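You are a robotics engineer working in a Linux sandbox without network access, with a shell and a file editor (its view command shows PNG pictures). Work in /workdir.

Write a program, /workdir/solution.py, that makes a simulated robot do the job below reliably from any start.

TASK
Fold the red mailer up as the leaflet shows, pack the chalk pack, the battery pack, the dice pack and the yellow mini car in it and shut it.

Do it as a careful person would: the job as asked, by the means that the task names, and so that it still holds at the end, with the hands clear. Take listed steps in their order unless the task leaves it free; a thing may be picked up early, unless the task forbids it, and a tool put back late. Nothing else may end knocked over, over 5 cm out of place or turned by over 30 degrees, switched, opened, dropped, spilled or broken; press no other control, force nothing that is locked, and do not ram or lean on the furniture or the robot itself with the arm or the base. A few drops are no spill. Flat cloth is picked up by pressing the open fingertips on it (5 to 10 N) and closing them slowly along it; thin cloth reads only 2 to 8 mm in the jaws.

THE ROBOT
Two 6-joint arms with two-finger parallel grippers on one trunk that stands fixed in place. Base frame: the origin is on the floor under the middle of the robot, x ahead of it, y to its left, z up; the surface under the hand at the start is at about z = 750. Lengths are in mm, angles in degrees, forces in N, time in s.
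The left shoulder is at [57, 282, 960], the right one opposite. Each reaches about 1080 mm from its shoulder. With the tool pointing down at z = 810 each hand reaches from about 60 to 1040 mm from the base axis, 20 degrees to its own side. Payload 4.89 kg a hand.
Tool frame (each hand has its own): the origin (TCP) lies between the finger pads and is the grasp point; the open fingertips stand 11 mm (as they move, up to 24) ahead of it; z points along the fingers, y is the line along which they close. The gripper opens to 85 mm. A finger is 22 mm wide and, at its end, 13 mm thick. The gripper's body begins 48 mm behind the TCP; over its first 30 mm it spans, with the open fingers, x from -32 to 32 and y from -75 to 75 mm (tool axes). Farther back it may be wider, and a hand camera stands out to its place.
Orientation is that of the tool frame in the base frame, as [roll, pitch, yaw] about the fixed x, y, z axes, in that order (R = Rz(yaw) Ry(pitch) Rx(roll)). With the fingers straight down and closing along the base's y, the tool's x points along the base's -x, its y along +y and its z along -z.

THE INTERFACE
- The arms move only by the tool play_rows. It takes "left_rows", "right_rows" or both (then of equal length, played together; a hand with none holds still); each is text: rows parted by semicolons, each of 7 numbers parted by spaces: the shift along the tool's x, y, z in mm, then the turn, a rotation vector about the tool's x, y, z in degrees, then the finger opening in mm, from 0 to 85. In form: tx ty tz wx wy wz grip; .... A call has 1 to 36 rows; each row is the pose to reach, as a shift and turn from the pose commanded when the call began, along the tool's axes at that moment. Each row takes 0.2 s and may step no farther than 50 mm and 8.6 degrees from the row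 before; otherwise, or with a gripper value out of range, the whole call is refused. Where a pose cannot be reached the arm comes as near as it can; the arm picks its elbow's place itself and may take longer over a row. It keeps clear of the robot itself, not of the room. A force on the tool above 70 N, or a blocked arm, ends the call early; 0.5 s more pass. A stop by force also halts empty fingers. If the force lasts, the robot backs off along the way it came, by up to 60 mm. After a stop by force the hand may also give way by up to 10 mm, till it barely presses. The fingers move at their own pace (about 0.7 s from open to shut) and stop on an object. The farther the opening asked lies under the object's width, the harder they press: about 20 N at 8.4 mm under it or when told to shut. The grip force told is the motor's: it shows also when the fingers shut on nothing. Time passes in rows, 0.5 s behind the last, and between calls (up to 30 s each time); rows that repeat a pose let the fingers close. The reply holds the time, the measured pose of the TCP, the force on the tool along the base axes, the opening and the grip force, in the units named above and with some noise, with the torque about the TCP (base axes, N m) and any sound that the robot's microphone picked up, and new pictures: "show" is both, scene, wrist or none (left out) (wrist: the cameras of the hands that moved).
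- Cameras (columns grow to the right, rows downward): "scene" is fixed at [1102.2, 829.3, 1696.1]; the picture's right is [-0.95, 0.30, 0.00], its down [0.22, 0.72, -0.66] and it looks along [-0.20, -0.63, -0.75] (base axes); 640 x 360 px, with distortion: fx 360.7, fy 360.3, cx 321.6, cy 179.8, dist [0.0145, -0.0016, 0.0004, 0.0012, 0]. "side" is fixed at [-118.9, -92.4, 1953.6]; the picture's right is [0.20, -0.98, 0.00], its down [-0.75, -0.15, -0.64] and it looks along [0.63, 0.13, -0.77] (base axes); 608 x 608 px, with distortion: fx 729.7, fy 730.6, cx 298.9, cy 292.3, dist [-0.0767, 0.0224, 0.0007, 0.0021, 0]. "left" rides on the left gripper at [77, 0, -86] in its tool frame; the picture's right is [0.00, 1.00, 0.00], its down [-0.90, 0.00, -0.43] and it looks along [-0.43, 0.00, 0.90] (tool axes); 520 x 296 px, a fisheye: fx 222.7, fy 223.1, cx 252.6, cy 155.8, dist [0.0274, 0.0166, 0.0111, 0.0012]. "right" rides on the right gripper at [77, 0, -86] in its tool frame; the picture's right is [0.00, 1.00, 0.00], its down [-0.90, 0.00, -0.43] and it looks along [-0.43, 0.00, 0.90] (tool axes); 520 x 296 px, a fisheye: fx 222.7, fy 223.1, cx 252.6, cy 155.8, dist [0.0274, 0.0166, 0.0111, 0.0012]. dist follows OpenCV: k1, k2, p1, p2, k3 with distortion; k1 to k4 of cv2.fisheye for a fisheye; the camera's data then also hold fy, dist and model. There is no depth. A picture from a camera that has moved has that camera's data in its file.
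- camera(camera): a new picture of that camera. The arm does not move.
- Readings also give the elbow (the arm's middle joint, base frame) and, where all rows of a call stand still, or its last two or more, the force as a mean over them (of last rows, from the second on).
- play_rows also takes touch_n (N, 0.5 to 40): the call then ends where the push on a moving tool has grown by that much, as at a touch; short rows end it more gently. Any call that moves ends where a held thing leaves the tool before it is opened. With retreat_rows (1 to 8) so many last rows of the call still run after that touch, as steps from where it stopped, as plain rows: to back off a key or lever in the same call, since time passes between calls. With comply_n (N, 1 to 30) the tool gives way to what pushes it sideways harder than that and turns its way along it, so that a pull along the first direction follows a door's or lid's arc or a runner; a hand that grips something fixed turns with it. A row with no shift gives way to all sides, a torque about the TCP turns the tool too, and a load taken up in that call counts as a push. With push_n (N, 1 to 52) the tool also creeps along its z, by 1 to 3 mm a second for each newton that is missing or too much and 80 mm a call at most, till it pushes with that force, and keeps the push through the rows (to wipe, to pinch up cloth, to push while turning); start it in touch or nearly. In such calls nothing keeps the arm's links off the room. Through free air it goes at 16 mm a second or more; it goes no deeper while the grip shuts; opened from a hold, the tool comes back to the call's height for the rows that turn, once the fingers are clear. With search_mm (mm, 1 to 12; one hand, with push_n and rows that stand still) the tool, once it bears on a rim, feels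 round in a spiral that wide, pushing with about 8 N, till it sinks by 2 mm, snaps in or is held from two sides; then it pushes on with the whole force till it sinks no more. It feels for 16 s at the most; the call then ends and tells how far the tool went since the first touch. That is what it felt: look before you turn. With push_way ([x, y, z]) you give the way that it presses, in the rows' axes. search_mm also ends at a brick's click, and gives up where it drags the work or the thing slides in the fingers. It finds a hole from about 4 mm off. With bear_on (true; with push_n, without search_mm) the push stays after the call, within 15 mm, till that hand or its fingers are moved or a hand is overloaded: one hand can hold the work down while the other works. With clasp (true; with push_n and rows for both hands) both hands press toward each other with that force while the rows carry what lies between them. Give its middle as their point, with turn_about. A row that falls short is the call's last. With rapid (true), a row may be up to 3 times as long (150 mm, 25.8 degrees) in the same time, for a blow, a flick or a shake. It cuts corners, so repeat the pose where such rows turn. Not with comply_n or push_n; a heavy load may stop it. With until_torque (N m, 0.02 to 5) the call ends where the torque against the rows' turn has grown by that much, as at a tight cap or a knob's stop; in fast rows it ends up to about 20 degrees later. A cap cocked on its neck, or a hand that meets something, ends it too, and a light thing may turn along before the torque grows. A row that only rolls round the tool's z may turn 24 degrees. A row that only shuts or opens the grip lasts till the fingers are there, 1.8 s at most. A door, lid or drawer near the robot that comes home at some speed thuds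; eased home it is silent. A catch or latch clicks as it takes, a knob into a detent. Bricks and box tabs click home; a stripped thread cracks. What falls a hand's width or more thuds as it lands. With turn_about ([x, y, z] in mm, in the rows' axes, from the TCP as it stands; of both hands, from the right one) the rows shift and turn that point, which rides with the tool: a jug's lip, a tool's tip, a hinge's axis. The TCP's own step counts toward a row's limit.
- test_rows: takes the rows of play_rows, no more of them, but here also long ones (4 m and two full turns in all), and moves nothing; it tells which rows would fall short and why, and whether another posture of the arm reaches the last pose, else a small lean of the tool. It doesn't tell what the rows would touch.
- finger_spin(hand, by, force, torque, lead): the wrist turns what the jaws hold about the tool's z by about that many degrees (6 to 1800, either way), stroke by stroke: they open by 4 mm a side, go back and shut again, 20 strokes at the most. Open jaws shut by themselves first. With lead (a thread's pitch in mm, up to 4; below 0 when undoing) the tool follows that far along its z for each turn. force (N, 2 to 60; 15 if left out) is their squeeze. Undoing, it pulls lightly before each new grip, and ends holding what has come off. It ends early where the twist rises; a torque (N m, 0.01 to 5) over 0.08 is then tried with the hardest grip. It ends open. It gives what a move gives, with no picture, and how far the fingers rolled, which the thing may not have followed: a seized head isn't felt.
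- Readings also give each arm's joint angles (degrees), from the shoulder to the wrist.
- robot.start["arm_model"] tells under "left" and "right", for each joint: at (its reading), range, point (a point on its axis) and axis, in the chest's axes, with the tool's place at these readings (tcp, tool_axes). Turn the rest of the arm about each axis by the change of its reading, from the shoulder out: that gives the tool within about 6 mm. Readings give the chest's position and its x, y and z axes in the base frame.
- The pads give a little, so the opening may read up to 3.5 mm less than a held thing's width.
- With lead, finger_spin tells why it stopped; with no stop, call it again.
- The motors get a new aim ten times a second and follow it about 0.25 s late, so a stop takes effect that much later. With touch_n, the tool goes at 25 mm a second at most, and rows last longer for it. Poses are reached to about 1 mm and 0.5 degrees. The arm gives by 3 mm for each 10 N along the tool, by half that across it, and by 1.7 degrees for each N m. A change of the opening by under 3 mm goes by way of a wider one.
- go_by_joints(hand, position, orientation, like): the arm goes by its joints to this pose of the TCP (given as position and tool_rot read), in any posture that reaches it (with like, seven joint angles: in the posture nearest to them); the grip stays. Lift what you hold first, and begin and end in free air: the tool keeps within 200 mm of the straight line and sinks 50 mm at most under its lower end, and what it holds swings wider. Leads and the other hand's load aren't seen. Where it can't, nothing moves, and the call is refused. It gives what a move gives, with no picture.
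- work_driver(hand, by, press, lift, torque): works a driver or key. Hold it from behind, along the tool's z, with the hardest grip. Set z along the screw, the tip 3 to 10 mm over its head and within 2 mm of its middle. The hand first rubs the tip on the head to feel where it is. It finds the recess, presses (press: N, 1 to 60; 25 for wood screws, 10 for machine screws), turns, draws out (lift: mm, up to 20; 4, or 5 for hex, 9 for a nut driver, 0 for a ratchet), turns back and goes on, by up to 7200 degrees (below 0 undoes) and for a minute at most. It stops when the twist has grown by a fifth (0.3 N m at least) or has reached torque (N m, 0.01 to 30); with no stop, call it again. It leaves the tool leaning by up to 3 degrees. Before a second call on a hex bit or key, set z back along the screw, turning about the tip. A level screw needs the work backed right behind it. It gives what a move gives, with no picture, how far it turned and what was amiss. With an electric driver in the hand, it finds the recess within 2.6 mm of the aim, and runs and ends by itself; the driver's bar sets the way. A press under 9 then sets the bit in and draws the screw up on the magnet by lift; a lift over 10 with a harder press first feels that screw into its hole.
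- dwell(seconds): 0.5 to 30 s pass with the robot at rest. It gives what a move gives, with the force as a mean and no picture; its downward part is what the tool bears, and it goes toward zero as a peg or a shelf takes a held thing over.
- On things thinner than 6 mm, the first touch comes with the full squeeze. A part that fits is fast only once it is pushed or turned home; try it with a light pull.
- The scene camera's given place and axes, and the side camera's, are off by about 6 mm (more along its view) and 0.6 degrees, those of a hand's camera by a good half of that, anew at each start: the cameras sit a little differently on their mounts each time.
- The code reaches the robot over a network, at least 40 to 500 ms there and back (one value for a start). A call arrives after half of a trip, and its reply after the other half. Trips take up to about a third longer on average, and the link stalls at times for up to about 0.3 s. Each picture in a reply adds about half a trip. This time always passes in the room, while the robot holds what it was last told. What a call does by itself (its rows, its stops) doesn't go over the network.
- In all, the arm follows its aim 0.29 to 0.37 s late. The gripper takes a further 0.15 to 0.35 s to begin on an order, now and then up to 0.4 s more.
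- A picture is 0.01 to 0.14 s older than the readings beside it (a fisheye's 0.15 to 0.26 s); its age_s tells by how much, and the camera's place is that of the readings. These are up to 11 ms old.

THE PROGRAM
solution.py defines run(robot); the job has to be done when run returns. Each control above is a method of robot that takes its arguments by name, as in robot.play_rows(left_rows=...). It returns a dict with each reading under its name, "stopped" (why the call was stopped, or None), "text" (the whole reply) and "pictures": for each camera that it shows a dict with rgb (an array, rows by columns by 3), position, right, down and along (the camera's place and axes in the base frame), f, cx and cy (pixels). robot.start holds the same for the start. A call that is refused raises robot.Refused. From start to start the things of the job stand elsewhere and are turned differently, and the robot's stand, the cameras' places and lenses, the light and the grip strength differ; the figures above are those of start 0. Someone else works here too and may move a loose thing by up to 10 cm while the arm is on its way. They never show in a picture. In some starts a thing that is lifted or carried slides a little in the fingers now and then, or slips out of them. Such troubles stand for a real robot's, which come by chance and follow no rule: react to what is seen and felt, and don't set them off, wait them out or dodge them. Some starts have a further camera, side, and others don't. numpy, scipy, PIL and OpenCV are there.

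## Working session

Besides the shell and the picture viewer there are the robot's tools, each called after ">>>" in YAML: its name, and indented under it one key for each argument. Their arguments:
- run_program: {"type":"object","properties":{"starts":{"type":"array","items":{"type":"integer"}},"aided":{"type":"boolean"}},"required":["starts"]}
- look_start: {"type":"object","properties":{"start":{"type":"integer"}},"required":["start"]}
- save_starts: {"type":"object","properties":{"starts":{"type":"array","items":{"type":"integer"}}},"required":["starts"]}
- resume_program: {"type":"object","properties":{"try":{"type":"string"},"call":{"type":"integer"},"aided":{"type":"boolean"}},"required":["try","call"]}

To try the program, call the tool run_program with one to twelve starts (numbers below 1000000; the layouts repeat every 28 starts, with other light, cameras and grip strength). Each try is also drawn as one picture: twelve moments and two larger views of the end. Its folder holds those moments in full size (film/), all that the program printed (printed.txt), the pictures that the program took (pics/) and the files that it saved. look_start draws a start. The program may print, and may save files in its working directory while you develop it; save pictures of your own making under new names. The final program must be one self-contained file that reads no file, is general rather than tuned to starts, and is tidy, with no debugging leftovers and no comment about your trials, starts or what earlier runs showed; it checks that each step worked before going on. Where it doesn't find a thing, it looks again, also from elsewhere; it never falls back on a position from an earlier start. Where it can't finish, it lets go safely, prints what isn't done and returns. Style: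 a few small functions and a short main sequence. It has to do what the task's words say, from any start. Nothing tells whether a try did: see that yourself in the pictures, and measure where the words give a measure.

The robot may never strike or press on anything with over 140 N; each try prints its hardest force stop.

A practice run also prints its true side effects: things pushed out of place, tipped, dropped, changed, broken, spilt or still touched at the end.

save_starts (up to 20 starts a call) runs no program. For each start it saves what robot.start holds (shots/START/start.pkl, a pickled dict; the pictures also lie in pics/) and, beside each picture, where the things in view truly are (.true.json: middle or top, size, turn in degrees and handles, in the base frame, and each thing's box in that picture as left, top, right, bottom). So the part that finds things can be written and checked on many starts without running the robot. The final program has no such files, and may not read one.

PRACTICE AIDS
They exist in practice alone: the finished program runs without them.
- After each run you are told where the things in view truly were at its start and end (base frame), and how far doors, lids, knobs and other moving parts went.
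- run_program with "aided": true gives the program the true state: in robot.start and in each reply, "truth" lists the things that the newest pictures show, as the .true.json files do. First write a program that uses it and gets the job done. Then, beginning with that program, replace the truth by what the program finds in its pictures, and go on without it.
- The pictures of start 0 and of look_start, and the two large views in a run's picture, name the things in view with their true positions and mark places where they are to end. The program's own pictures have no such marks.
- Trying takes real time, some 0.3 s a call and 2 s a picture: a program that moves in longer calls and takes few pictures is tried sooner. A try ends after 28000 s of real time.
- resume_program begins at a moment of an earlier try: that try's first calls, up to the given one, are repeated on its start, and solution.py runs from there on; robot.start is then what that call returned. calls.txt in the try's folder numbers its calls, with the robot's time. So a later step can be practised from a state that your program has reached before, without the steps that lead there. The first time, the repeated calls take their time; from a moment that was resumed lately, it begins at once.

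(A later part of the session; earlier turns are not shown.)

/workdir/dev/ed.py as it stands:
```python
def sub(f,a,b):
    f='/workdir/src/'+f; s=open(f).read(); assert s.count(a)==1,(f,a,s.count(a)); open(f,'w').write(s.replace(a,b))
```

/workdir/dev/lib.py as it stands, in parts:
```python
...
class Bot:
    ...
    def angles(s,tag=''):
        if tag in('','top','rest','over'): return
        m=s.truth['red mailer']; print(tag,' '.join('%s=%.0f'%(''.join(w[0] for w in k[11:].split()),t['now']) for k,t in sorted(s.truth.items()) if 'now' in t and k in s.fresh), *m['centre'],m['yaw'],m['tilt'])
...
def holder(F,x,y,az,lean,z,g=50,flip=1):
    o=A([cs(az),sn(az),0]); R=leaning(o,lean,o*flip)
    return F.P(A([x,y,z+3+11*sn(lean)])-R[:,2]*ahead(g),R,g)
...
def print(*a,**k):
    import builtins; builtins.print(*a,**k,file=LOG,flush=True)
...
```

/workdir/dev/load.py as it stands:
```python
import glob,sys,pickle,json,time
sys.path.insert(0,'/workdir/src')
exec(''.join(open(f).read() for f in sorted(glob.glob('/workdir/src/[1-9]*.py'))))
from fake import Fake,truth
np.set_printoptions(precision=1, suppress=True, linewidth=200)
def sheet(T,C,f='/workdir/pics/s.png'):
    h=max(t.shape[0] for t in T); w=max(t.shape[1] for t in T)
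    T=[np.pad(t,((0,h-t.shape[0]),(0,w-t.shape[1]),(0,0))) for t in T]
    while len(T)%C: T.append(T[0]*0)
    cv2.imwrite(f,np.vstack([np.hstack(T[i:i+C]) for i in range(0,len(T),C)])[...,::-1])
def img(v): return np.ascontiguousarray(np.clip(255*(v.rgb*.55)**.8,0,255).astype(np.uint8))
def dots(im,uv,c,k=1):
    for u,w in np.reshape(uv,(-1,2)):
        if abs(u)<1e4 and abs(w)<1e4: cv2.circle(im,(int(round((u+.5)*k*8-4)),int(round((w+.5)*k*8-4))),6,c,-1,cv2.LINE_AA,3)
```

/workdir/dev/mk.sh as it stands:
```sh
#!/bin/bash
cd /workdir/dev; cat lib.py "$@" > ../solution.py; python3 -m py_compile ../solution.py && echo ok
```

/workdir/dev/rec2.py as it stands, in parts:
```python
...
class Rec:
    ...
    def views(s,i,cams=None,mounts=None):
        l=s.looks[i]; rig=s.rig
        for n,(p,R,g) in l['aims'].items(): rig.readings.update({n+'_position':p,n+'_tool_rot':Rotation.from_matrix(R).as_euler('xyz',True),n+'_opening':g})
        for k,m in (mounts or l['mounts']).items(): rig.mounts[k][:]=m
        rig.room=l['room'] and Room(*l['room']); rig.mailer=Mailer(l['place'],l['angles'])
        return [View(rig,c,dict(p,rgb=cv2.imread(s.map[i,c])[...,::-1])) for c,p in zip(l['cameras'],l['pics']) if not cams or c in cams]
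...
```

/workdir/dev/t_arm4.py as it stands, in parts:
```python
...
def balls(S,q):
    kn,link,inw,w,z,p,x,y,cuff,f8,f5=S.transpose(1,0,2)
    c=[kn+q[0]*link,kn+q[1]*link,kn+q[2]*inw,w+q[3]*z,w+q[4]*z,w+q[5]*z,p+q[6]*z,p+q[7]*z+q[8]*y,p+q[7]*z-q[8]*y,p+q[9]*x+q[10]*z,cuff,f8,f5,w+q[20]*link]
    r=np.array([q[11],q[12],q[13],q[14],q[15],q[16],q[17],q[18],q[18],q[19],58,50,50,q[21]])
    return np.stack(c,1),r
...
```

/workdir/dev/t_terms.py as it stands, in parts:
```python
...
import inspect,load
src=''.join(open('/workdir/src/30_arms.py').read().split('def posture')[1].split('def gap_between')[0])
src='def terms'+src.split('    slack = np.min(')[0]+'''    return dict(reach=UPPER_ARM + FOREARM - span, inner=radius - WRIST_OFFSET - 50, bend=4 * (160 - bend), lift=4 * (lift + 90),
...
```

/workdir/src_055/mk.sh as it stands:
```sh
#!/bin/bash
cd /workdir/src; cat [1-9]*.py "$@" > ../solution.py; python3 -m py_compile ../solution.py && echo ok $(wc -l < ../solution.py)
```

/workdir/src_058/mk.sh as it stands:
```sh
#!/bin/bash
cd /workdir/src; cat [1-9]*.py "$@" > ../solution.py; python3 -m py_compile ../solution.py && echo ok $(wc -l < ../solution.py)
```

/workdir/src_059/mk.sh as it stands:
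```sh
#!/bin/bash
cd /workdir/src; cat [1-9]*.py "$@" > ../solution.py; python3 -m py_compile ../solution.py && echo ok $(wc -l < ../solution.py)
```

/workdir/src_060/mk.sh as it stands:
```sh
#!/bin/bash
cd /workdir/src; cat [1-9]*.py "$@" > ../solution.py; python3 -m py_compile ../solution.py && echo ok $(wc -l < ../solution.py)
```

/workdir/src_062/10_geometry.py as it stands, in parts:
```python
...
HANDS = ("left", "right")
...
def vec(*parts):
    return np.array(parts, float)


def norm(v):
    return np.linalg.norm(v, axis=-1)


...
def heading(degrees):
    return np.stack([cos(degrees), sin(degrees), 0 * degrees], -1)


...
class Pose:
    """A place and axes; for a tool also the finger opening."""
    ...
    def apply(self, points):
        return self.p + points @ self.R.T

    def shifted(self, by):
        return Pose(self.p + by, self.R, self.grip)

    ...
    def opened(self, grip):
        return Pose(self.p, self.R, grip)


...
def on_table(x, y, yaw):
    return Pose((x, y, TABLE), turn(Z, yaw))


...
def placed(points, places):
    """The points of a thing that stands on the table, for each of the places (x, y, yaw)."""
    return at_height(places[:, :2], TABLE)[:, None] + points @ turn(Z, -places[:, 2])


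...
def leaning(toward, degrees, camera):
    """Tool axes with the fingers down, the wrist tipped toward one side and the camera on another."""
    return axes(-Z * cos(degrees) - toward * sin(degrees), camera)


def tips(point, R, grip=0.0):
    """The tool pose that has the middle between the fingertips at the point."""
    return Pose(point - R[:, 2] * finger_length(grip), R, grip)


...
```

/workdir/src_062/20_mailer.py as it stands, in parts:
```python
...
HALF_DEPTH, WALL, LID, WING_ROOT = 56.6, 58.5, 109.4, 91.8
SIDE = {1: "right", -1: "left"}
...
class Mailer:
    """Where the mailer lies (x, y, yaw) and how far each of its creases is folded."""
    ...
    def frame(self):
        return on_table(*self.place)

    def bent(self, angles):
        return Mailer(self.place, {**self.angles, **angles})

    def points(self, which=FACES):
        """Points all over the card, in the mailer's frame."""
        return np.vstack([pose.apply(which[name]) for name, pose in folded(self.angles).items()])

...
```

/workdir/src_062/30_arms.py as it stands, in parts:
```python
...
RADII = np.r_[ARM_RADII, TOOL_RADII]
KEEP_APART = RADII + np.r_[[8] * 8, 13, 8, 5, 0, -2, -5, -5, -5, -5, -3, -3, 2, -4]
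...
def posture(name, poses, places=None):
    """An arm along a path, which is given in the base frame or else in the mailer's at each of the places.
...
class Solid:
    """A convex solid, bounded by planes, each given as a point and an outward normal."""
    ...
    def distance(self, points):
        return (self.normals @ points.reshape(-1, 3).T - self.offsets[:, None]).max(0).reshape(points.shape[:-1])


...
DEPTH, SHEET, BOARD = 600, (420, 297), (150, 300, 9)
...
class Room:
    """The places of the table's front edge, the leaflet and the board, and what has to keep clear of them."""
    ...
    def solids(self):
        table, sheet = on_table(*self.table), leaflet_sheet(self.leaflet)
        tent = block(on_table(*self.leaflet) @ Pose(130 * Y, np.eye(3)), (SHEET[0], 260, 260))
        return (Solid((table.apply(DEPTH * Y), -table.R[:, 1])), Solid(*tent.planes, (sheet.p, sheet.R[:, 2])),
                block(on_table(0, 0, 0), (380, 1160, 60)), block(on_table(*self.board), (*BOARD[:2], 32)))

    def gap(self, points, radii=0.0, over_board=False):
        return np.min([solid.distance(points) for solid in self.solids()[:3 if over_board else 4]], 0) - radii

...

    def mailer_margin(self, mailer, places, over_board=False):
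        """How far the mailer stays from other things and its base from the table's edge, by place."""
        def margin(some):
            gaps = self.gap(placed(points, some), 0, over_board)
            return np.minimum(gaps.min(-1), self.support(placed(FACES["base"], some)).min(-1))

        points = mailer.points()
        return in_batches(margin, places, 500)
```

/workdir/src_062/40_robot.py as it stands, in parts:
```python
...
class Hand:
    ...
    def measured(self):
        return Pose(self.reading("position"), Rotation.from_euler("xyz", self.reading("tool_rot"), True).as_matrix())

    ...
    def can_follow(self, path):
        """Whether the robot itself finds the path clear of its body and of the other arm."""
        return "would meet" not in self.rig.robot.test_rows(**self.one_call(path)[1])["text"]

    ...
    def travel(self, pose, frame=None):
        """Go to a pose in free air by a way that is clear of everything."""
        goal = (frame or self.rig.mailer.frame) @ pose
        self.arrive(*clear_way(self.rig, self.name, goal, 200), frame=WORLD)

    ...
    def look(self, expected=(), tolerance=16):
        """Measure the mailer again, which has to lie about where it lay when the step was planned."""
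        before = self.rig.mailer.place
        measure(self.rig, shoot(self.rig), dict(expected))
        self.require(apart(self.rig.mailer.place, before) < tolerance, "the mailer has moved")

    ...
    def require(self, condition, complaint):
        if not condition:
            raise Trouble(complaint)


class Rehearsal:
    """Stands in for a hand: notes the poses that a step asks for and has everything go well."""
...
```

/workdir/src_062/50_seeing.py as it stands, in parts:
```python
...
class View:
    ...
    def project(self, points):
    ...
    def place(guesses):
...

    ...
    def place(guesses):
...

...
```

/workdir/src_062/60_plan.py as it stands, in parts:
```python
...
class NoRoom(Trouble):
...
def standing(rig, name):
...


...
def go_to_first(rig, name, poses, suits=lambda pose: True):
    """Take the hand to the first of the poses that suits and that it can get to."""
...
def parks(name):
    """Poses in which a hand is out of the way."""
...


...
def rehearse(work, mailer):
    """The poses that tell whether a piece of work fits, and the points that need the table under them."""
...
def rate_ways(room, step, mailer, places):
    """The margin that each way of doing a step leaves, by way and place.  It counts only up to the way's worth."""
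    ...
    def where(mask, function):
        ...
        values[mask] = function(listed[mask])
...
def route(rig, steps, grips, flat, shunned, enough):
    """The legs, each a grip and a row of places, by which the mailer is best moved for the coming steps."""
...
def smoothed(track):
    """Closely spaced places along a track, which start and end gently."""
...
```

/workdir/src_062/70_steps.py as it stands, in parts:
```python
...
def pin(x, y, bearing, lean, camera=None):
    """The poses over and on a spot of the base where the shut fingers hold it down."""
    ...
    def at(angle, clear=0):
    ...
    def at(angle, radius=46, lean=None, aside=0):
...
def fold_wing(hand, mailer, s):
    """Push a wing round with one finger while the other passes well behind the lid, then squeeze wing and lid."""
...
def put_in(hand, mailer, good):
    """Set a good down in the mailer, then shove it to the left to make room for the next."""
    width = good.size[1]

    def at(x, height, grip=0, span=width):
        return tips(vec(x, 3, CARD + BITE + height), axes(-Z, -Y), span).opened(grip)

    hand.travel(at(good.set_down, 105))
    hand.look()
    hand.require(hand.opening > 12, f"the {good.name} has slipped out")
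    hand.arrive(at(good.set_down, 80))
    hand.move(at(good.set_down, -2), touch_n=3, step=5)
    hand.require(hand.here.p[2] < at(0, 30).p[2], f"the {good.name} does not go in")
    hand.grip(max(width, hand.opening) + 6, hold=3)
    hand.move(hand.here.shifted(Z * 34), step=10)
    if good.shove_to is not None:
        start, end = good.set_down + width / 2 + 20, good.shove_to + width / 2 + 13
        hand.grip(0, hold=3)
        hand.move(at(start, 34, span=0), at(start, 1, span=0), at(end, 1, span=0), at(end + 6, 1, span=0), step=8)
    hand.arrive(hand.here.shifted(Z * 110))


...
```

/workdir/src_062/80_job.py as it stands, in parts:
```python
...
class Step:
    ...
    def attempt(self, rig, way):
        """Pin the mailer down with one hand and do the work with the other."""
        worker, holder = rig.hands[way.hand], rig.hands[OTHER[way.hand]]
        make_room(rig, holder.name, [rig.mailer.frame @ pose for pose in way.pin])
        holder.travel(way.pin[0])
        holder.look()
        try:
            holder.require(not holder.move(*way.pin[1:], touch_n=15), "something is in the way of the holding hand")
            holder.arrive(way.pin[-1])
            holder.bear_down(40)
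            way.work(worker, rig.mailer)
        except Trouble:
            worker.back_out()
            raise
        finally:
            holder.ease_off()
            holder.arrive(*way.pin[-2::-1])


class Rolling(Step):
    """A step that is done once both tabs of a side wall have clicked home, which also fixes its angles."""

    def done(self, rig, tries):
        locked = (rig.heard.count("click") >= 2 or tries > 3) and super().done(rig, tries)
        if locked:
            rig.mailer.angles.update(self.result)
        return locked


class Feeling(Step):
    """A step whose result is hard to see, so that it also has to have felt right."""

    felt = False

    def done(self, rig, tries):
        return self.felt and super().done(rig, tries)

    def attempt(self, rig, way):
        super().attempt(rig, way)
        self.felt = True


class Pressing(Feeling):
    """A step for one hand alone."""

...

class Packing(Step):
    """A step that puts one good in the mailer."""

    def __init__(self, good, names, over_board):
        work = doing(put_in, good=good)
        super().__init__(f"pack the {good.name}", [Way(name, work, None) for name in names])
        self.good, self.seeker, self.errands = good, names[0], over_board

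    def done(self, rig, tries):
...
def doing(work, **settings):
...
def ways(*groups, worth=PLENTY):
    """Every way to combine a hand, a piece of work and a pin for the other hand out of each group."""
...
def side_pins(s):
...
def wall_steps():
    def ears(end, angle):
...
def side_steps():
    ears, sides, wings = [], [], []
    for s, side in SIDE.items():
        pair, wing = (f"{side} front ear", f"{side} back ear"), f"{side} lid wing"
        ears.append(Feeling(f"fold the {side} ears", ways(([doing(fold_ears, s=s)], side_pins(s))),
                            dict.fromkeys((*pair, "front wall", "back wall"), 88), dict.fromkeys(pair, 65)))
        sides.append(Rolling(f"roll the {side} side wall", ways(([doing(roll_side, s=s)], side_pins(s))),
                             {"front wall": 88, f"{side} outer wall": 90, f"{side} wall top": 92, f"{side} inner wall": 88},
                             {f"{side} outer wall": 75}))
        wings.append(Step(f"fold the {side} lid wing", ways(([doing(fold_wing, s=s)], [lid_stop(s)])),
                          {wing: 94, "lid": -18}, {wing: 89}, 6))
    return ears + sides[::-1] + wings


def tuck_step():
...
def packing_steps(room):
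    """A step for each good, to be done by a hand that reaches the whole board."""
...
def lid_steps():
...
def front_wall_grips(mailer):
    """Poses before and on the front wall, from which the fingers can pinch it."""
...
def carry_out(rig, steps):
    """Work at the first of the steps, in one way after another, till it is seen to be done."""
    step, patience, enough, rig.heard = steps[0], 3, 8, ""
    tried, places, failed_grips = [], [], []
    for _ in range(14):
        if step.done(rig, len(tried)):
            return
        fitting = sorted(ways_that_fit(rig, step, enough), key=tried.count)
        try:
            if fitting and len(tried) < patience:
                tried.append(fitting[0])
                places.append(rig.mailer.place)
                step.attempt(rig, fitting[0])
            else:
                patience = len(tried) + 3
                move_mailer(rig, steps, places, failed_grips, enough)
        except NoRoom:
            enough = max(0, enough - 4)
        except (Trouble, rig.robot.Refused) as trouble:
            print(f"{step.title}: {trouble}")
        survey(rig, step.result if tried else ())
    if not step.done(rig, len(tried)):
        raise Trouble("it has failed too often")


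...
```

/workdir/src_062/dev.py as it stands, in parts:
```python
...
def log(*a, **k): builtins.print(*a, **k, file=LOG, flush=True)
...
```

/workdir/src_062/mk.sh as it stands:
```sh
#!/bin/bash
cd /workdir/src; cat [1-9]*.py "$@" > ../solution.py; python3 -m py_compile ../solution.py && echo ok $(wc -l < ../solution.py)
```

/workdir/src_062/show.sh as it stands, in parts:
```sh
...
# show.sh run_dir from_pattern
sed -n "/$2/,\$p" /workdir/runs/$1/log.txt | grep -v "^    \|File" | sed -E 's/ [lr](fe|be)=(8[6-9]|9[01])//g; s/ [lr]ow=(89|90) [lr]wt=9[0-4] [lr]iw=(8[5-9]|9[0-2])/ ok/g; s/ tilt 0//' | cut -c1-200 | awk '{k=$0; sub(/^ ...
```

```bash
cd /workdir; cat > /tmp/t5.py <<'E'
from rec2 import *
ims=[]
for run,i in (('062_start86',25),('062_start126',42)):
    r=Rec(run); v=r.views(i); rig=r.rig
    for h in rig.hands.values(): h.aim=h.measured().opened(h.opening)
    k=1.4; im=cv2.resize(img(v[0]),None,fx=k,fy=k)
    for n in HANDS:
        B=standing(rig,n)[0,0]
        for uv in v[0].project(B): cv2.circle(im,tuple((uv*k).astype(int)),4,(255,255,0) if n=='left' else (0,255,0),-1)
    ims+=[im]+[cv2.resize(img(x),None,fx=k,fy=k) for x in v[1:2]]
sheet(ims,2)
E
cd dev; OMP_NUM_THREADS=1 PYTHONPATH=.:$PYTHONPATH python /tmp/t5.py; cd ..; grep -h "would meet" runs/06*/trace.txt runs/059*/trace.txt -H | cut -c1-260 | grep -v "start86\|start114"
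```

```text
runs/061_start67/trace.txt:581 1606 attempt:1732 L [-176.7 88.7 139.2] F[-0.5 0.4 0.2] g37.6 *R [ 17.9 -24.9 116.1] F[0. 0. 0.1] g0.2 right hand out of reach, approached as far as the arm can: row 5 (row 5: the arm would meet the other arm; short by 15.0 mm an
runs/061_start68/trace.txt:59 137 attempt:1732 L [-22.9 -95.3 80.2] F[-0.1 0.1 0.5] g85.5 *R [-76.2 6.3 137. ] F[ 0.4 -0.4 0.1] g0.1 right hand out of reach, approached as far as the arm can: row 3 (row 3: the arm would meet the other arm; short by 5.0 mm and 
runs/062_start126/trace.txt:234 442 carry:1939 *L [-72.8 -75. 34.4] F[-0.7 -1. -0.7] g2.9 R [139.4 -72.4 325.1] F[ 0.1 -0.8 0.6] g85.3 left hand out of reach, approached as far as the arm can: row 8 (row 8: the arm would meet the robot's body; short by 4.0 mm 
runs/062_start126/trace.txt:339 692 attempt:1731 *L [70.1 16.4 11.9] F[ 0. 0.3 -0.2] g0.0 R [ 1.6 -146.7 328.3] F[-0.3 0.5 0. ] g85.0 left hand out of reach, approached as far as the arm can: row 3 (row 3: the arm would meet the other arm; short by 4.0 mm and 
runs/062_start126/trace.txt:341 694 bear_down:524 *L [69.2 18.3 11.7] F[ 0.1 -0.9 0.1] g0.0 R [ 1.6 -146.7 328.3] F[-0.1 0.4 0.8] g85.0 left hand out of reach, approached as far as the arm can: row 1 (row 1: the arm would meet the robot's body; short by 0.0 mm
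runs/062_start126/trace.txt:342 695 bear_down:525 *L [69.3 18.5 9.9] F[ 0.1 0.2 -0.1] g0.0 R [ 1.6 -146.7 328.4] F[ 0.6 -0.5 -0.2] g85.0 left hand out of reach, approached as far as the arm can: row 1 (row 1: the arm would meet the robot's body; short by 0.0 m
runs/062_start126/trace.txt:361 728 bear_down:524 *L [69.8 18.7 8.1] F[-1.8 -0.6 8.4] g0.1 R [ 1.3 -146.4 325.1] F[-0.4 0.6 -0.3] g85.0 left hand out of reach, approached as far as the arm can: row 1 (row 1: the arm would meet the robot's body; short by 0.0 mm
runs/062_start126/trace.txt:362 729 bear_down:525 *L [69.8 18.6 7.6] F[-0.4 1.3 13.1] g0.1 R [ 1.2 -146.5 325.2] F[-0.3 -0.2 0.2] g85.0 left hand out of reach, approached as far as the arm can: row 1 (row 1: the arm would meet the robot's body; short by 0.0 mm
runs/062_start126/trace.txt:381 764 bear_down:524 *L [68. 17. 7.9] F[-1.7 0.1 9.6] g0.0 R [ 0.9 -147.1 325.1] F[ 0. 0. -0.4] g84.8 left hand out of reach, approached as far as the arm can: row 2 (row 2: the arm would meet the robot's body; short by 0.0 mm and 
runs/062_start95/trace.txt:528 1370 attempt:1740 L [-177.3 89.7 140. ] F[ 0.4 0.1 -0.3] g38.4 *R [ 18.2 -25.1 98.1] F[-0. 0.8 -1.1] g0.1 right hand out of reach, approached as far as the arm can: row 5 (row 5: the arm would meet the other arm; short by 32.0 mm
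runs/062_start98/trace.txt:233 499 nip:1381 *L [-74.1 -95.8 15.5] F[0.5 0.2 0. ] g85.2 R [20.5 14.7 6. ] F[ 3.1 -0.5 39.8] g0.0 left hand out of reach, approached as far as the arm can: row 4 (row 4: the arm would meet the robot's body; short by 5.0 mm and 0.0
runs/059_start26/trace.txt:751 1473 back_out:547 *L [356.5 -78.5 155.5] F[-0.2 -0.5 -0.3] g73.8 R [ 295.9 -102.1 488.4] F[ 0.6 -0.4 0.2] g85.3 left hand out of reach, approached as far as the arm can: row 10 (row 10: the arm would meet the other arm; short by 
runs/059_start26/trace.txt:777 1544 back_out:547 *L [355.6 -78.6 156.6] F[-0.4 0.2 0.6] g73.9 R [ 295.3 -102.2 490. ] F[ 1. 0.1 -0.7] g85.3 left hand out of reach, approached as far as the arm can: row 10 (row 10: the arm would meet the other arm; short by 7.0
runs/059_start26/trace.txt:804 1618 back_out:547 *L [355.7 -79.9 156.8] F[ 0.1 -0.6 0.5] g73.8 R [ 296.9 -100.7 488.8] F[-0.1 -1.2 -0.8] g85.3 left hand out of reach, approached as far as the arm can: row 10 (row 10: the arm would meet the other arm; short by 
runs/059_start26/trace.txt:850 1756 back_out:547 *L [293.7 225.7 143.4] F[ 0.5 -0.4 0.1] g74.7 R [294.9 172.5 489.9] F[ 0.2 -0.6 0.1] g85.2 left hand out of reach, approached as far as the arm can: row 9 (row 9: the arm would meet the other arm; short by 9.0 m
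runs/059_start26/trace.txt:875 1796 back_out:547 *L [289.7 224.8 143.1] F[ 0.8 -0.7 -0.6] g74.8 R [290.6 172.2 489.5] F[-0.1 0.6 -0.8] g85.2 left hand out of reach, approached as far as the arm can: row 9 (row 9: the arm would meet the other arm; short by 7.0 
runs/059_start67/trace.txt:506 1356 attempt:1715 L [-176. 90.6 140.8] F[ 0.4 -0.5 0.2] g38.2 *R [ 17.4 -25.3 94.6] F[-0.1 1.1 0.1] g0.0 right hand out of reach, approached as far as the arm can: row 4 (row 4: the arm would meet the other arm; short by 6.0 mm a
```

View /workdir/pics/s.png

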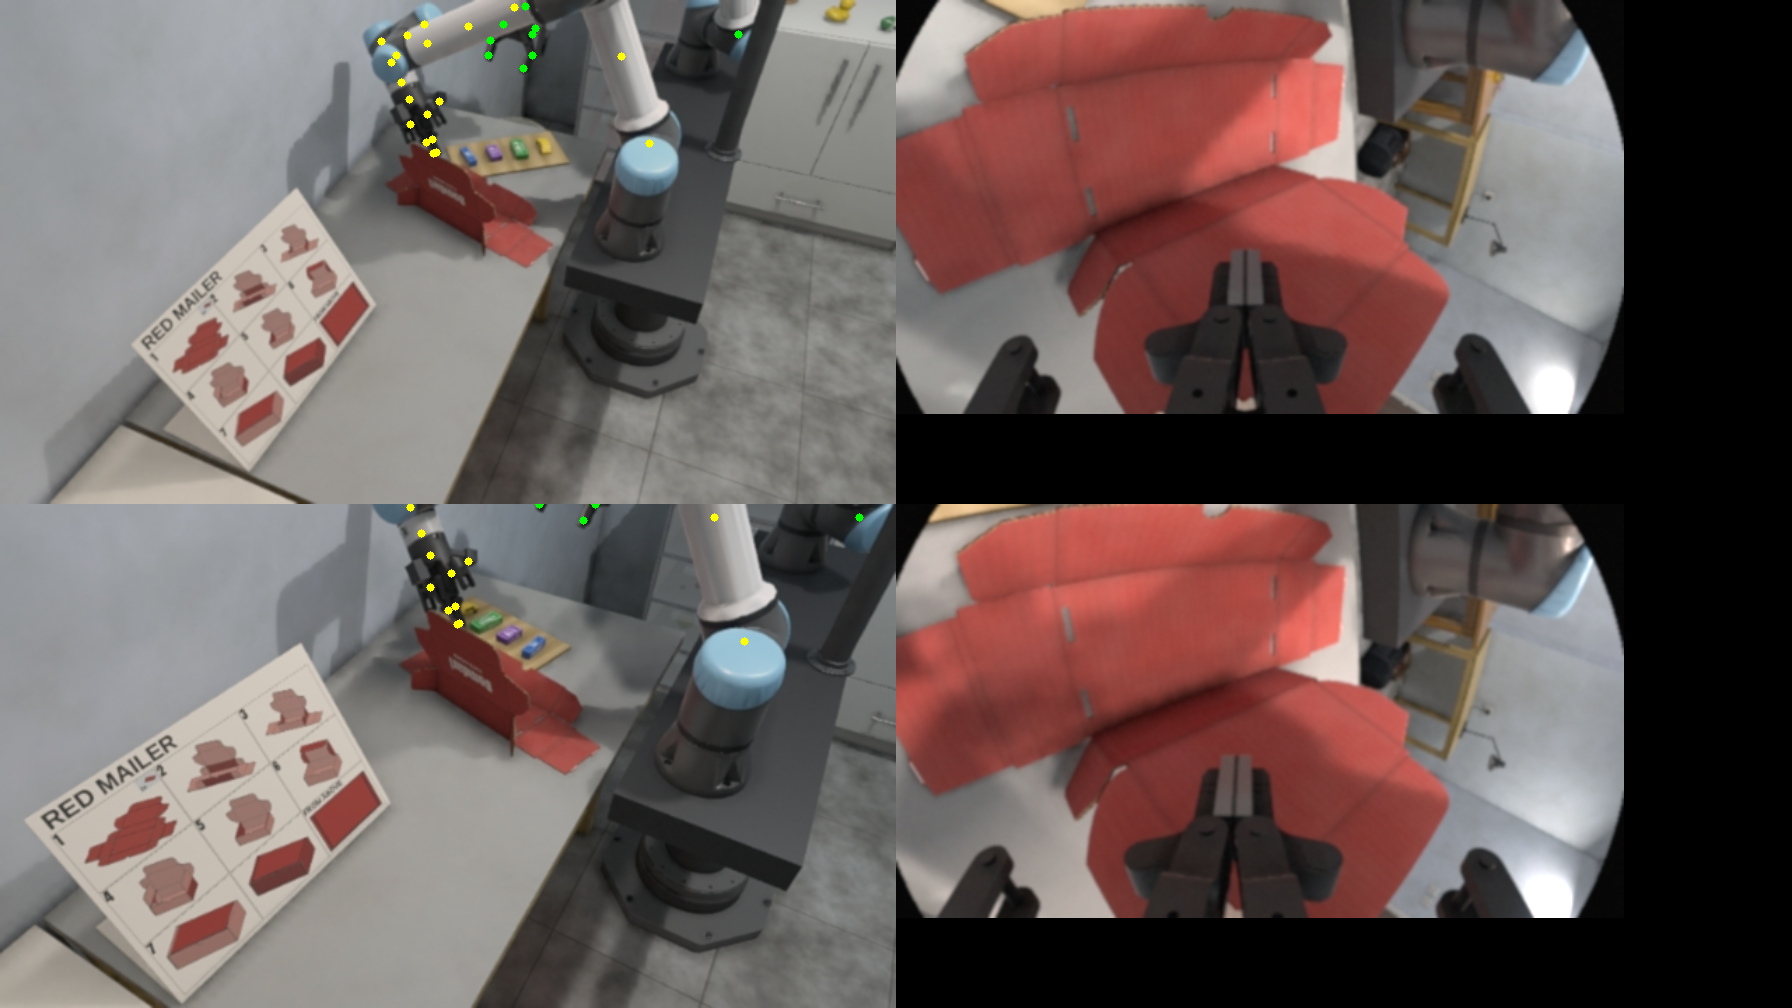

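```bash
cd /workdir; cat > /tmp/t5.py <<'E'
from rec2 import *
def show(tag,L,R):
    B=posture('left',[L]).balls[0,0]; O=posture('right',[R]).balls[0,0]
    D=norm(B[:,None]-O[None])-KEEP_APART[:,None]-KEEP_APART
    o=np.argsort(D.ravel())[:5]
    print(tag,[(int(i//21),int(i%21),int(D.ravel()[i])) for i in o])
import re
for run in sorted(os.listdir('/workdir/runs')):
    if not run.startswith(('059','06')) or not os.path.exists(f'/workdir/runs/{run}/looks.pkl'): continue
    looks=pickle.load(open(f'/workdir/runs/{run}/looks.pkl','rb'))
    for line in open(f'/workdir/runs/{run}/trace.txt'):
        if 'other arm' in line and 'attempt' in line:
            c=int(line.split()[0]); l=[x for x in looks if x['call']<=c][-1]; nxt=[x for x in looks if x['call']>c][0]
            m=Mailer(nxt['place'],l['angles'])
            a=[vec(*map(float,s.split())) for s in re.findall(r'[LR] \[([^\]]*)\]',line)]
            if abs(a[0][0]+177)<5:
                h=Rehearsal(); fold_wing(h,m,-1); L=m.frame@h.poses[-1]; R=m.frame@tips(a[1],leaning(Y,1,-Y))
            elif abs(a[0][0]-70)<5:
                L=m.frame@tips(a[0],leaning(heading(-8),42,-Y)); R=Pose(*l['aims']['right'])
            else: continue
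            show(run+' '+str(c)+' '+str(a[0][2])+' '+str(a[1][2]),L,R)
E
cd dev; OMP_NUM_THREADS=1 PYTHONPATH=.:$PYTHONPATH python /tmp/t5.py; ls ../runs | grep 053; ls ../runs/053*/ | head -20
```

```text
059_start67 506 140.8 94.6 [(0, 20, -5), (1, 10, 10), (1, 9, 11), (1, 8, 24), (1, 11, 37)]
061_start67 581 139.2 116.1 [(0, 20, 7), (1, 9, 8), (1, 10, 14), (1, 8, 19), (1, 11, 32)]
062_start114 220 26.5 324.3 [(2, 11, 38), (2, 12, 43), (2, 10, 44), (2, 19, 52), (1, 17, 71)]
062_start114 234 22.7 324.5 [(2, 11, 39), (2, 12, 43), (2, 10, 46), (2, 19, 51), (1, 17, 73)]
062_start114 248 27.6 325.7 [(2, 11, 39), (2, 12, 43), (2, 10, 45), (2, 19, 52), (1, 17, 73)]
062_start114 610 139.5 43.0 [(0, 20, -12), (0, 19, 19), (0, 12, 23), (0, 9, 26), (0, 8, 29)]
062_start126 339 11.9 328.3 [(2, 12, 48), (2, 19, 49), (2, 11, 52), (2, 17, 63), (2, 10, 64)]
062_start86 202 25.9 326.2 [(2, 11, 38), (2, 12, 42), (2, 10, 44), (2, 19, 51), (2, 17, 73)]
062_start86 217 18.7 325.1 [(2, 11, 41), (2, 12, 43), (2, 10, 48), (2, 19, 50), (2, 17, 70)]
062_start86 231 23.4 325.8 [(2, 11, 40), (2, 12, 43), (2, 10, 47), (2, 19, 50), (2, 17, 71)]
062_start86 590 138.7 105.3 [(1, 10, -10), (1, 9, -7), (0, 20, 7), (1, 8, 11), (1, 11, 12)]
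062_start95 528 140.0 98.1 [(1, 9, -1), (0, 20, 0), (1, 10, 2), (1, 8, 11), (1, 11, 27)]
053_start1
053_start19
../runs/053_start1/:
arms.pkl
calls.txt
film
film.png
log.txt
looks.pkl
pics
printed.txt
solution.py
trace.txt

../runs/053_start19/:
arms.pkl
calls.txt
film
film.png
log.txt
looks.pkl
pics
```

```bash
cd /workdir; cat > /tmp/e.py <<'E'
import sys; sys.path.insert(0,'/workdir/dev')
from ed import sub
J,S,A,P='/workdir/src/80_job.py','/workdir/src/70_steps.py','/workdir/src/30_arms.py','/workdir/src/60_plan.py'
sub(J,'''        holder.look()
        try:
            holder.require(not''','''        holder.look()
        if not holder.can_follow([rig.mailer.frame @ pose for pose in way.pin]):
            go_to_first(rig, worker.name, parks(worker.name))
        try:
            holder.require(not''')
sub(J,'''class Rolling(Step):
    """A step that is done once both tabs of a side wall have clicked home, which also fixes its angles."""

    def done(self, rig, tries):
        locked = (rig.heard.count("click") >= 2 or tries > 3) and super().done(rig, tries)
        if locked:
            rig.mailer.angles.update(self.result)
        return locked


''','')
sub(J,'''class Packing(Step):''','''class Rolling(Step):
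    """A step that is done once both tabs of a side wall have clicked home, which also fixes its angles."""

    def __init__(self, s, ears):
        self.wall, self.ears, self.begun = f"{SIDE[s]} outer wall", ears, False
        result = {"front wall": 88, self.wall: 90, f"{SIDE[s]} wall top": 92, f"{SIDE[s]} inner wall": 88}
        super().__init__(f"roll the {SIDE[s]} side wall", ways(([doing(roll_side, s=s)], side_pins(s))), result, {self.wall: 75})

    def done(self, rig, tries):
        locked = (rig.heard.count("click") >= 2 or tries > 5) and super().done(rig, tries)
        if locked:
            rig.mailer.angles.update(self.result)
        return locked

    def attempt(self, rig, way):
        """Roll the wall or, if it has stayed flat, sweep the ears in again, as they may be holding it down."""
        if self.begun and rig.mailer.angles[self.wall] < 20:
            self.begun = self.ears.felt = False
            carry_out(rig, [self.ears, self])
        else:
            self.begun = True
            super().attempt(rig, way)


class Packing(Step):''')
sub(J,'''dict.fromkeys(pair, 65)))
        sides.append(Rolling(f"roll the {side} side wall", ways(([doing(roll_side, s=s)], side_pins(s))),
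                             {"front wall": 88, f"{side} outer wall": 90, f"{side} wall top": 92, f"{side} inner wall": 88},
                             {f"{side} outer wall": 75}))
''','''dict.fromkeys(pair, 80), 14))
        sides.append(Rolling(s, ears[-1]))
''')
sub(J,'for _ in range(14):','for _ in range(20):')
sub(S,'''    hand.travel(at(good.set_down, 105))''','''    hand.travel(at(good.set_down, 105).shifted(-35 * Y))''')
sub(A,'''        return np.min([solid.distance(points) for solid in self.solids()[:3 if over_board else 4]], 0) - radii''',
'''        *others, board = (solid.distance(points) for solid in self.solids())
        return np.min([*others, np.where(over_board, np.inf, board)], 0) - radii''')
sub(A,'''    def mailer_margin(self, mailer, places, over_board=False):
        """How far the mailer stays from other things and its base from the table's edge, by place."""
        def margin(some):
            gaps = self.gap(placed(points, some), 0, over_board)''','''    def mailer_margin(self, mailer, places, lifted=False):
        """How far the mailer stays from other things and its base from the table's edge, by place.

        Lifted, it passes over the board, all but the lid, which droops.
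        """
        def margin(some):
            gaps = self.gap(placed(points, some), 0, lifted & (points[:, 1] < HALF_DEPTH + WALL))''')
E
python /tmp/e.py; cd src; ./mk.sh; grep -n "DEPTH" *.py | grep -v HALF_DEPTH; cat ../dev/load.py | head -5; cat ../dev/t_way.py; grep -n "def placed" -A6 10_geometry.py
```

```text
ok 2008
30_arms.py:89:DEPTH, SHEET, BOARD = 600, (420, 297), (150, 300, 9)
30_arms.py:106:        return (Solid((table.apply(DEPTH * Y), -table.R[:, 1])), Solid(*tent.planes, (sheet.p, sheet.R[:, 2])),
50_seeing.py:163:        points = placed(np.vstack([line, line + DEPTH * Y]), place(guesses))
50_seeing.py:168:    return place(best_place(score, vec(DEPTH / 2, 0, facing), (DEPTH / 2 - 30, 0, 90), (6, 1, 1))[0][None])[0]
50_seeing.py:180:    guess, best = best_place(lambda guesses: in_all(scores)(place(guesses)), vec(0, DEPTH / 2, 0),
50_seeing.py:181:                             (800, DEPTH / 2 - 40, swing), (24, 24, step))
50_seeing.py:407:        if len(pixels) < 10 or not -12 < on_table(*room.table).inverse().apply(middle[0])[1] < DEPTH:
import glob,sys,pickle,json,time
sys.path.insert(0,'/workdir/src')
exec(''.join(open(f).read() for f in sorted(glob.glob('/workdir/src/[1-9]*.py'))))
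from fake import Fake,truth
np.set_printoptions(precision=1, suppress=True, linewidth=200)
import t_plan
from t_plan import *
_cw=load.clear_way
def cw(rig,name,goal,*a):
    try: return _cw(rig,name,goal,*a)
    except Trouble:
        f=sys._getframe(1)
        if f.f_code.co_name!='go_to_first':
            st=rig.hands[name].aim; o=rig.hands[OTHER[name]].aim
            print('NOWAY',name,f.f_back.f_code.co_name,'from',st.p,st.R[:,2],st.R[:,0],free_gaps(rig,name,[st]),'\n   to',goal.p,goal.R[:,2],goal.R[:,0],free_gaps(rig,name,[goal]),'\n   other',o.p,o.R[:,2],'mailer',rig.mailer.place)
            raise SystemExit
        raise
load.clear_way=cw
for s in map(int,sys.argv[1:]):
    try: sim(s)
    except SystemExit: print(s,STATE['out'])
117:def placed(points, places):
118-    """The points of a thing that stands on the table, for each of the places (x, y, yaw)."""
119-    return at_height(places[:, :2], TABLE)[:, None] + points @ turn(Z, -places[:, 2])
120-
121-
122-def at_height(points, z):
123-    return np.c_[points, np.full(len(points), z)]Traceback (most recent call last):
  File "/tmp/e.py", line 4, in <module>
    sub(J,'''        holder.look()
    ~~~^^^^^^^^^^^^^^^^^^^^^^^^^^^
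            try:
            ^^^^
    ...<3 lines>...
            try:
            ^^^^
                holder.require(not''')
                ^^^^^^^^^^^^^^^^^^^^^^
  File "/workdir/dev/ed.py", line 2, in sub
    f='/workdir/src/'+f; s=open(f).read(); assert s.count(a)==1,(f,a,s.count(a)); open(f,'w').write(s.replace(a,b))
                           ~~~~^^^
FileNotFoundError: [Errno 2] No such file or directory: '/workdir/src//workdir/src/80_job.py'
```

```bash
cd /workdir; sed -i "s#/workdir/src/##g" /tmp/e.py; python /tmp/e.py; cd src; ./mk.sh; cat > /tmp/t6.py <<'E'
from rec2 import *
import re,load
wall=float(sys.argv[1])
_s=Room.solids
def solids(self):
    s=list(_s(self)); t=on_table(*self.table); s[0]=Solid((t.apply((DEPTH-wall)*Y),-t.R[:,1])); return s
Room.solids=solids
for run in sys.argv[2:]:
    r=Rec(run); log=open(r.dir+'/log.txt').read()
    i=int([m for m in re.finditer(r'survey #(\d+) .*fw=4\d',log)][0].group(1))
    r.views(i+1); rig=r.rig; rig.mailer.angles['front wall']=47
    steps=[*wall_steps(),*side_steps(),tuck_step()]; steps+=[*packing_steps(rig.room),*lid_steps()]
    grips=list(itertools.product(HANDS,front_wall_grips(rig.mailer)))
    for enough in (8,4,0):
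        t0=time.time()
        try: legs=route(rig,steps[1:],grips,False,[],enough)
        except NoRoom: print(run,enough,'no room'); continue
        print(run,enough,rig.mailer.place.round(),'%.0fs'%(time.time()-t0))
        for (name,(b,g)),track in legs:
            a=posture(name,[g,g.shifted(Z*70)],smoothed(track))
            w=(rig.room.solids()[0].distance(a.balls)-RADII).min()+wall
            print('   ',name,grips.index((name,[b,g]))%10,track[0].round(),'->',track[-1].round(),len(track),'arm %.0f wall %.0f'%(rig.room.margin(a).min(),w),'mailer %.0f %.0f'%(rig.room.mailer_margin(rig.mailer,smoothed(track)).min(),rig.room.mailer_margin(rig.mailer,smoothed(track),True).min()))
        m=Mailer(legs[-1][1][-1],rig.mailer.angles); out=[]
        for st in steps[1:5]:
            R=rate_ways(rig.room,st,m,m.place[None])[:,0]; out.append((int(R.argmax()),int(R.max()))); m=m.bent(st.result)
        print('    ways',out); break
E
cd ../dev; (OMP_NUM_THREADS=1 PYTHONPATH=.:$PYTHONPATH python /tmp/t6.py 0 062_start98 062_start126 062_start86 062_start114 062_start95 062_start96 > /tmp/a.txt 2>&1 &  OMP_NUM_THREADS=1 PYTHONPATH=.:$PYTHONPATH python /tmp/t6.py 10 062_start98 062_start126 062_start86 062_start114 062_start95 062_start96 > /tmp/b.txt 2>&1; wait); cat /tmp/a.txt; echo; cat /tmp/b.txt
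```

```text
ok 2026
062_start98 8 no room
062_start98 4 no room
062_start98 0 [418. 521. -84.] 11s
    left 7 [418. 521. -84.] -> [458. 521. -84.] 3 arm 21 wall 424 mailer 0 0
    right 4 [458. 521. -84.] -> [438. 421. -24.] 12 arm -5 wall 230 mailer -32 0
    ways [(24, 17), (15, 13), (0, -38), (1, -132)]
062_start126 8 no room
062_start126 4 no room
062_start126 0 [360. 536. -86.] 13s
    left 7 [360. 536. -86.] -> [460. 516. -86.] 8 arm 17 wall 419 mailer -3 -2
    right 4 [460. 516. -86.] -> [460. 456. -46.] 8 arm -3 wall 287 mailer -31 -2
    right 6 [460. 456. -46.] -> [460. 416. -26.] 5 arm 30 wall 363 mailer -23 1
    ways [(24, 17), (15, 13), (0, -58), (1, -138)]
062_start86 8 [329. 570. -89.] 15s
    left 7 [329. 570. -89.] -> [489. 550. -79.] 10 arm 33 wall 397 mailer 7 12
    right 2 [489. 550. -79.] -> [489. 530. -59.] 4 arm 16 wall 285 mailer 2 12
    left 3 [489. 530. -59.] -> [449. 490. -19.] 8 arm 18 wall 262 mailer 5 21
    ways [(18, 31), (13, -40), (4, -56), (0, -128)]
062_start114 8 no room
062_start114 4 [327. 570. -88.] 15s
    left 7 [327. 570. -88.] -> [487. 550. -78.] 10 arm 31 wall 395 mailer 3 13
    right 4 [487. 550. -78.] -> [487. 510. -58.] 5 arm 16 wall 305 mailer -1 13
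    left 3 [487. 510. -58.] -> [487. 470. -38.] 5 arm 22 wall 312 mailer -0 40
    right 6 [487. 470. -38.] -> [447. 430. -18.] 5 arm 30 wall 322 mailer 6 28
    ways [(20, 24), (15, 12), (0, -59), (1, -111)]
062_start95 8 [ 360.  505. -100.] 15s
    left 7 [ 360.  505. -100.] -> [500. 505. -80.] 10 arm 17 wall 380 mailer 5 21
    right 4 [500. 505. -80.] -> [500. 505. -60.] 3 arm 16 wall 304 mailer 19 21
    right 1 [500. 505. -60.] -> [540. 465.  10.] 13 arm 18 wall 104 mailer 6 6
    ways [(18, 32), (6, 13), (0, -162), (1, -5)]
062_start96 8 [429. 515.  48.] 17s
    left 1 [429. 515.  48.] -> [449. 575.  18.] 8 arm 28 wall 72 mailer -4 -4
    ways [(20, 24), (6, -15), (4, -79), (1, -57)]

062_start98 8 no room
062_start98 4 no room
062_start98 0 [418. 521. -84.] 10s
    left 7 [418. 521. -84.] -> [458. 521. -84.] 3 arm 21 wall 424 mailer 0 0
    right 4 [458. 521. -84.] -> [438. 421. -24.] 12 arm -5 wall 230 mailer -32 0
    ways [(24, 17), (15, 13), (0, -48), (1, -132)]
062_start126 8 no room
062_start126 4 no room
062_start126 0 [360. 536. -86.] 13s
    left 7 [360. 536. -86.] -> [460. 516. -86.] 8 arm 17 wall 419 mailer -3 -2
    right 4 [460. 516. -86.] -> [460. 456. -46.] 8 arm -3 wall 287 mailer -31 -2
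    right 6 [460. 456. -46.] -> [460. 416. -26.] 5 arm 30 wall 363 mailer -23 1
    ways [(24, 17), (15, 13), (0, -68), (1, -138)]
062_start86 8 [329. 570. -89.] 12s
    left 7 [329. 570. -89.] -> [489. 550. -79.] 10 arm 33 wall 397 mailer 7 12
    right 2 [489. 550. -79.] -> [489. 530. -59.] 4 arm 16 wall 285 mailer 2 12
    left 3 [489. 530. -59.] -> [449. 490. -19.] 8 arm 18 wall 262 mailer 5 21
    ways [(18, 31), (13, -40), (4, -66), (0, -128)]
062_start114 8 no room
062_start114 4 [327. 570. -88.] 13s
    left 7 [327. 570. -88.] -> [487. 550. -78.] 10 arm 31 wall 395 mailer 3 13
    right 4 [487. 550. -78.] -> [487. 510. -58.] 5 arm 16 wall 305 mailer -1 13
    left 3 [487. 510. -58.] -> [487. 470. -38.] 5 arm 22 wall 312 mailer -0 30
    right 6 [487. 470. -38.] -> [447. 430. -18.] 5 arm 30 wall 322 mailer 6 28
    ways [(20, 24), (15, 12), (0, -69), (1, -111)]
062_start95 8 [ 360.  505. -100.] 16s
    left 7 [ 360.  505. -100.] -> [480. 525. -80.] 9 arm 23 wall 383 mailer 5 22
    right 4 [480. 525. -80.] -> [480. 505. -60.] 4 arm 15 wall 324 mailer 29 31
    right 0 [480. 505. -60.] -> [540. 465.  10.] 13 arm 18 wall 89 mailer 6 6
    ways [(18, 32), (6, 13), (0, -172), (1, -5)]
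062_start96 8 [429. 515.  48.] 15s
    left 1 [429. 515.  48.] -> [449. 575.  18.] 8 arm 28 wall 72 mailer -4 -4
    ways [(20, 24), (6, -15), (4, -89), (1, -57)]
```

```bash
cd /workdir; cat > /tmp/e.py <<'E'
import sys; sys.path.insert(0,'/workdir/dev')
from ed import sub
sub('30_arms.py','''        return (Solid((table.apply(DEPTH * Y), -table.R[:, 1])), Solid(*tent.planes, (sheet.p, sheet.R[:, 2])),''','''        return (Solid((table.apply((DEPTH - 10) * Y), -table.R[:, 1])), Solid(*tent.planes, (sheet.p, sheet.R[:, 2])),''')
E
python /tmp/e.py; cat > /tmp/t5.py <<'E'
from rec2 import *
for run,i in (('062_start86',25),('062_start126',42),('062_start98',54)):
    r=Rec(run); v=r.views(i); rig=r.rig
    st=wall_steps()[2]
    for k in (13,15):
        way=st.ways[k]; path,_=rehearse(way.work,rig.mailer)
        O=posture('right',path,rig.mailer.place[None]).balls[0]; B=posture('left',way.pin[-1:],rig.mailer.place[None]).balls[0,0]
        D=(norm(B[None,:,None]-O[:,None])-KEEP_APART[:,None]-KEEP_APART).min(0)
        o=np.argsort(D.ravel())[:4]; print(run,k,[(int(i//21),int(i%21),int(D.ravel()[i])) for i in o],'elbow',D[2].min().round())
r=Rec('062_start98'); r.views(40); rig=r.rig; rig.mailer.angles['front wall']=47
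b,g=front_wall_grips(rig.mailer)[4]
tr=smoothed(np.array([(458,521,-84),(458,461,-54),(438,421,-24.)]))
a=posture('right',[g,g.shifted(Z*70)],tr); print(a.slack.min(-1).round()); 
for s in rig.room.solids(): print((s.distance(a.balls)-RADII).min((1,2)).round())
E
cd dev; OMP_NUM_THREADS=1 PYTHONPATH=.:$PYTHONPATH python /tmp/t5.py
```

```text
062_start86 13 [(8, 7, -14), (6, 10, 9), (5, 10, 10), (9, 7, 32)] elbow 151.0
062_start86 15 [(1, 8, 13), (5, 10, 23), (1, 10, 24), (1, 9, 28)] elbow 119.0
062_start126 13 [(8, 7, 3), (5, 10, 19), (6, 10, 22), (17, 20, 37)] elbow 145.0
062_start126 15 [(1, 8, 18), (5, 10, 32), (1, 9, 37), (1, 10, 40)] elbow 109.0
062_start98 13 [(8, 7, 18), (5, 10, 19), (6, 10, 24), (17, 20, 37)] elbow 142.0
062_start98 15 [(1, 8, 17), (5, 10, 31), (1, 9, 38), (1, 10, 48)] elbow 104.0
[67. 67. 65. 63. 62. 61. 60. 61. 63. 67. 69. 72. 75. 79. 79.]
[398. 398. 393. 386. 378. 369. 344. 317. 290. 264. 252. 241. 230. 219. 219.]
[270. 270. 281. 292. 303. 313. 330. 345. 358. 369. 373. 376. 379. 381. 381.]
[21. 21. 18. 16. 15. 14. 35. 63. 66. 66. 66. 66. 66. 66. 66.]
[50. 50. 48. 42. 26. 26. 26. 21. -3. -5. -5. -5. -5. -5. -5.]
```

```bash
cd /workdir/src; ./mk.sh dev.py; cd ../dev; (OMP_NUM_THREADS=1 PYTHONPATH=.:$PYTHONPATH timeout 400 python t_way.py 14 > /tmp/a.txt 2>&1 &  OMP_NUM_THREADS=1 PYTHONPATH=.:$PYTHONPATH timeout 400 python t_way.py 22 2 > /tmp/b.txt 2>&1; wait); cut -c1-900 /tmp/a.txt; echo; cut -c1-900 /tmp/b.txt
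```

```text
ok 2115
14 [340. 437. -83.] edge 140 {l3} ->[420. 517. -83.] 0l13 !1 there is no room for it !1 there is no room for it {l7 r4^ r6^} ->[440. 397. -23.] {r6} ->[440. 417. -23.] 1l20 2r13 {l2} ->[340. 577. -63.] !3 an ear has caught !3 an ear has caught {r2} ->[340. 557. -63.] !3 an ear has caught !3 an ear has caught !3 an ear has caught {r2} ->[340. 577. -63.] FAIL cpu 127 sim 664 mem 146

22 [ 708.   74. -133.] edge 194 0r40 {r4} ->[ 628.  154. -133.] 1r40 2l29 !3 an ear has caught !3 an ear has caught !3 an ear has caught {r4} ->[ 708.  194. -113.] !3 an ear has caught !3 an ear has caught !3 an ear has caught {r4} ->[ 608.  154. -133.] FAIL cpu 83 sim 495 mem 158
2 [325. 569. -87.] edge 125 0l13 {l7 r4^ l3} ->[445. 469. -27.] 1l29 {l3} ->[345. 489. 113.] 2l19 {l5} ->[385. 569. -67.] !3 an ear has caught !3 an ear has caught {l2} ->[385. 389.  53.] !3 an ear has caught !3 an ear has caught !3 an ear has caught {l2} ->[365. 569. -67.] FAIL cpu 143 sim 706 mem 160
```

```bash
cd /workdir/dev; cat t_plan.py
```

```text
from load import *
import resource
R=pickle.load(open('rooms.pkl','rb'))
def true_room(s):
    t=truth(s); m=t['red mailer']; b=t['goods board']
    ta,le,_=R[s]
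    return Room(ta,le,vec(*b['centre'][:2],b['yaw'])),Mailer([*m['centre'][:2],m['yaw']])
Hand.felt=lambda s,d:20.
Hand.snap=Rehearsal.snap=lambda s:None
def _look(s,expected=(),tolerance=0): s.rig.mailer.angles.update(expected)
Hand.look=_look
STATE={}
def survey(rig,expected=()):
    for n in HANDS:
        if not watch(rig,n): STATE['out'].append('nowatch'+n[0])
def search(rig,name,good):
    if STATE.get(good.name): return {good:rig.mailer.frame}
    t=truth(STATE['s'])[good.name]; STATE['spot']=on_table(*t['centre'][:2],t['yaw']); return {good:STATE['spot']}
import load; load.search=search; load.shoot=lambda r,c:[0]; load.spot_good=lambda *a:STATE['spot']; load.survey=lambda r: survey(r)
_route=load.route
def rt(rig,steps,grips,*a):
    r=_route(rig,steps,grips,*a)
    STATE['out'].append('{%s}'%' '.join('%s%d%s'%(g[0][0],[id(x) for x in grips].index(id(g))%(len(grips)//2),'^' if rig.room.mailer_margin(rig.mailer,t).min()<0 else '') for g,t in r)); return r
load.route=rt
_req=Hand.require
Hand.require=lambda s,c,t: None if any(w in t for w in('missed','get round','slipped','in the way','in the way of the h','does not go','way of the lid','not go down')) else _req(s,c,t)
def sim(s):
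    STATE.clear(); STATE['s']=s; out=STATE['out']=[]; rig=Rig(Fake(s)); rig.room,rig.mailer=true_room(s); survey(rig); t0=time.time()
    out.append('%s edge %.0f'%(rig.mailer.place.round(),on_table(*rig.room.table).inverse().apply(rig.mailer.frame.p)[1]))
    steps=[*wall_steps(),*side_steps(),tuck_step(),*packing_steps(rig.room),*lid_steps()]
    for i,step in enumerate(steps):
        tried=[]; en=8
        for k in range(8):
            fit=sorted(ways_that_fit(rig,step,en),key=tried.count)
            try:
                if fit and k%4<3:
                    tried.append(fit[0]); mg=rate_ways(rig.room,step,rig.mailer,rig.mailer.place[None]).max()
                    step.attempt(rig,fit[0]); rig.mailer.angles.update(step.result); out.append('%d%s%.0f'%(i,fit[0].hand[0],mg))
                    if isinstance(step,Packing): STATE[step.good.name]=1
                    survey(rig); break
                else:
                    move_mailer(rig,steps[i:],[rig.mailer.place] if fit else [],[],en); out.append('->%s'%rig.mailer.place.round())
            except Trouble as e:
                out.append('!%d %s'%(i,e))
                if 'no room' in str(e):
                    en-=4
                    if en<0: k=9; break
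            survey(rig)
        else: k=9
        if k==9: out.append('FAIL'); break
    print(s,' '.join(out),'cpu %.0f sim %.0f mem %.0f'%(time.time()-t0,rig.readings['time_s'],resource.getrusage(0).ru_maxrss/1e3),flush=True)
if __name__=='__main__':
    for s in [int(a) for a in sys.argv[1:]]: sim(s)
```

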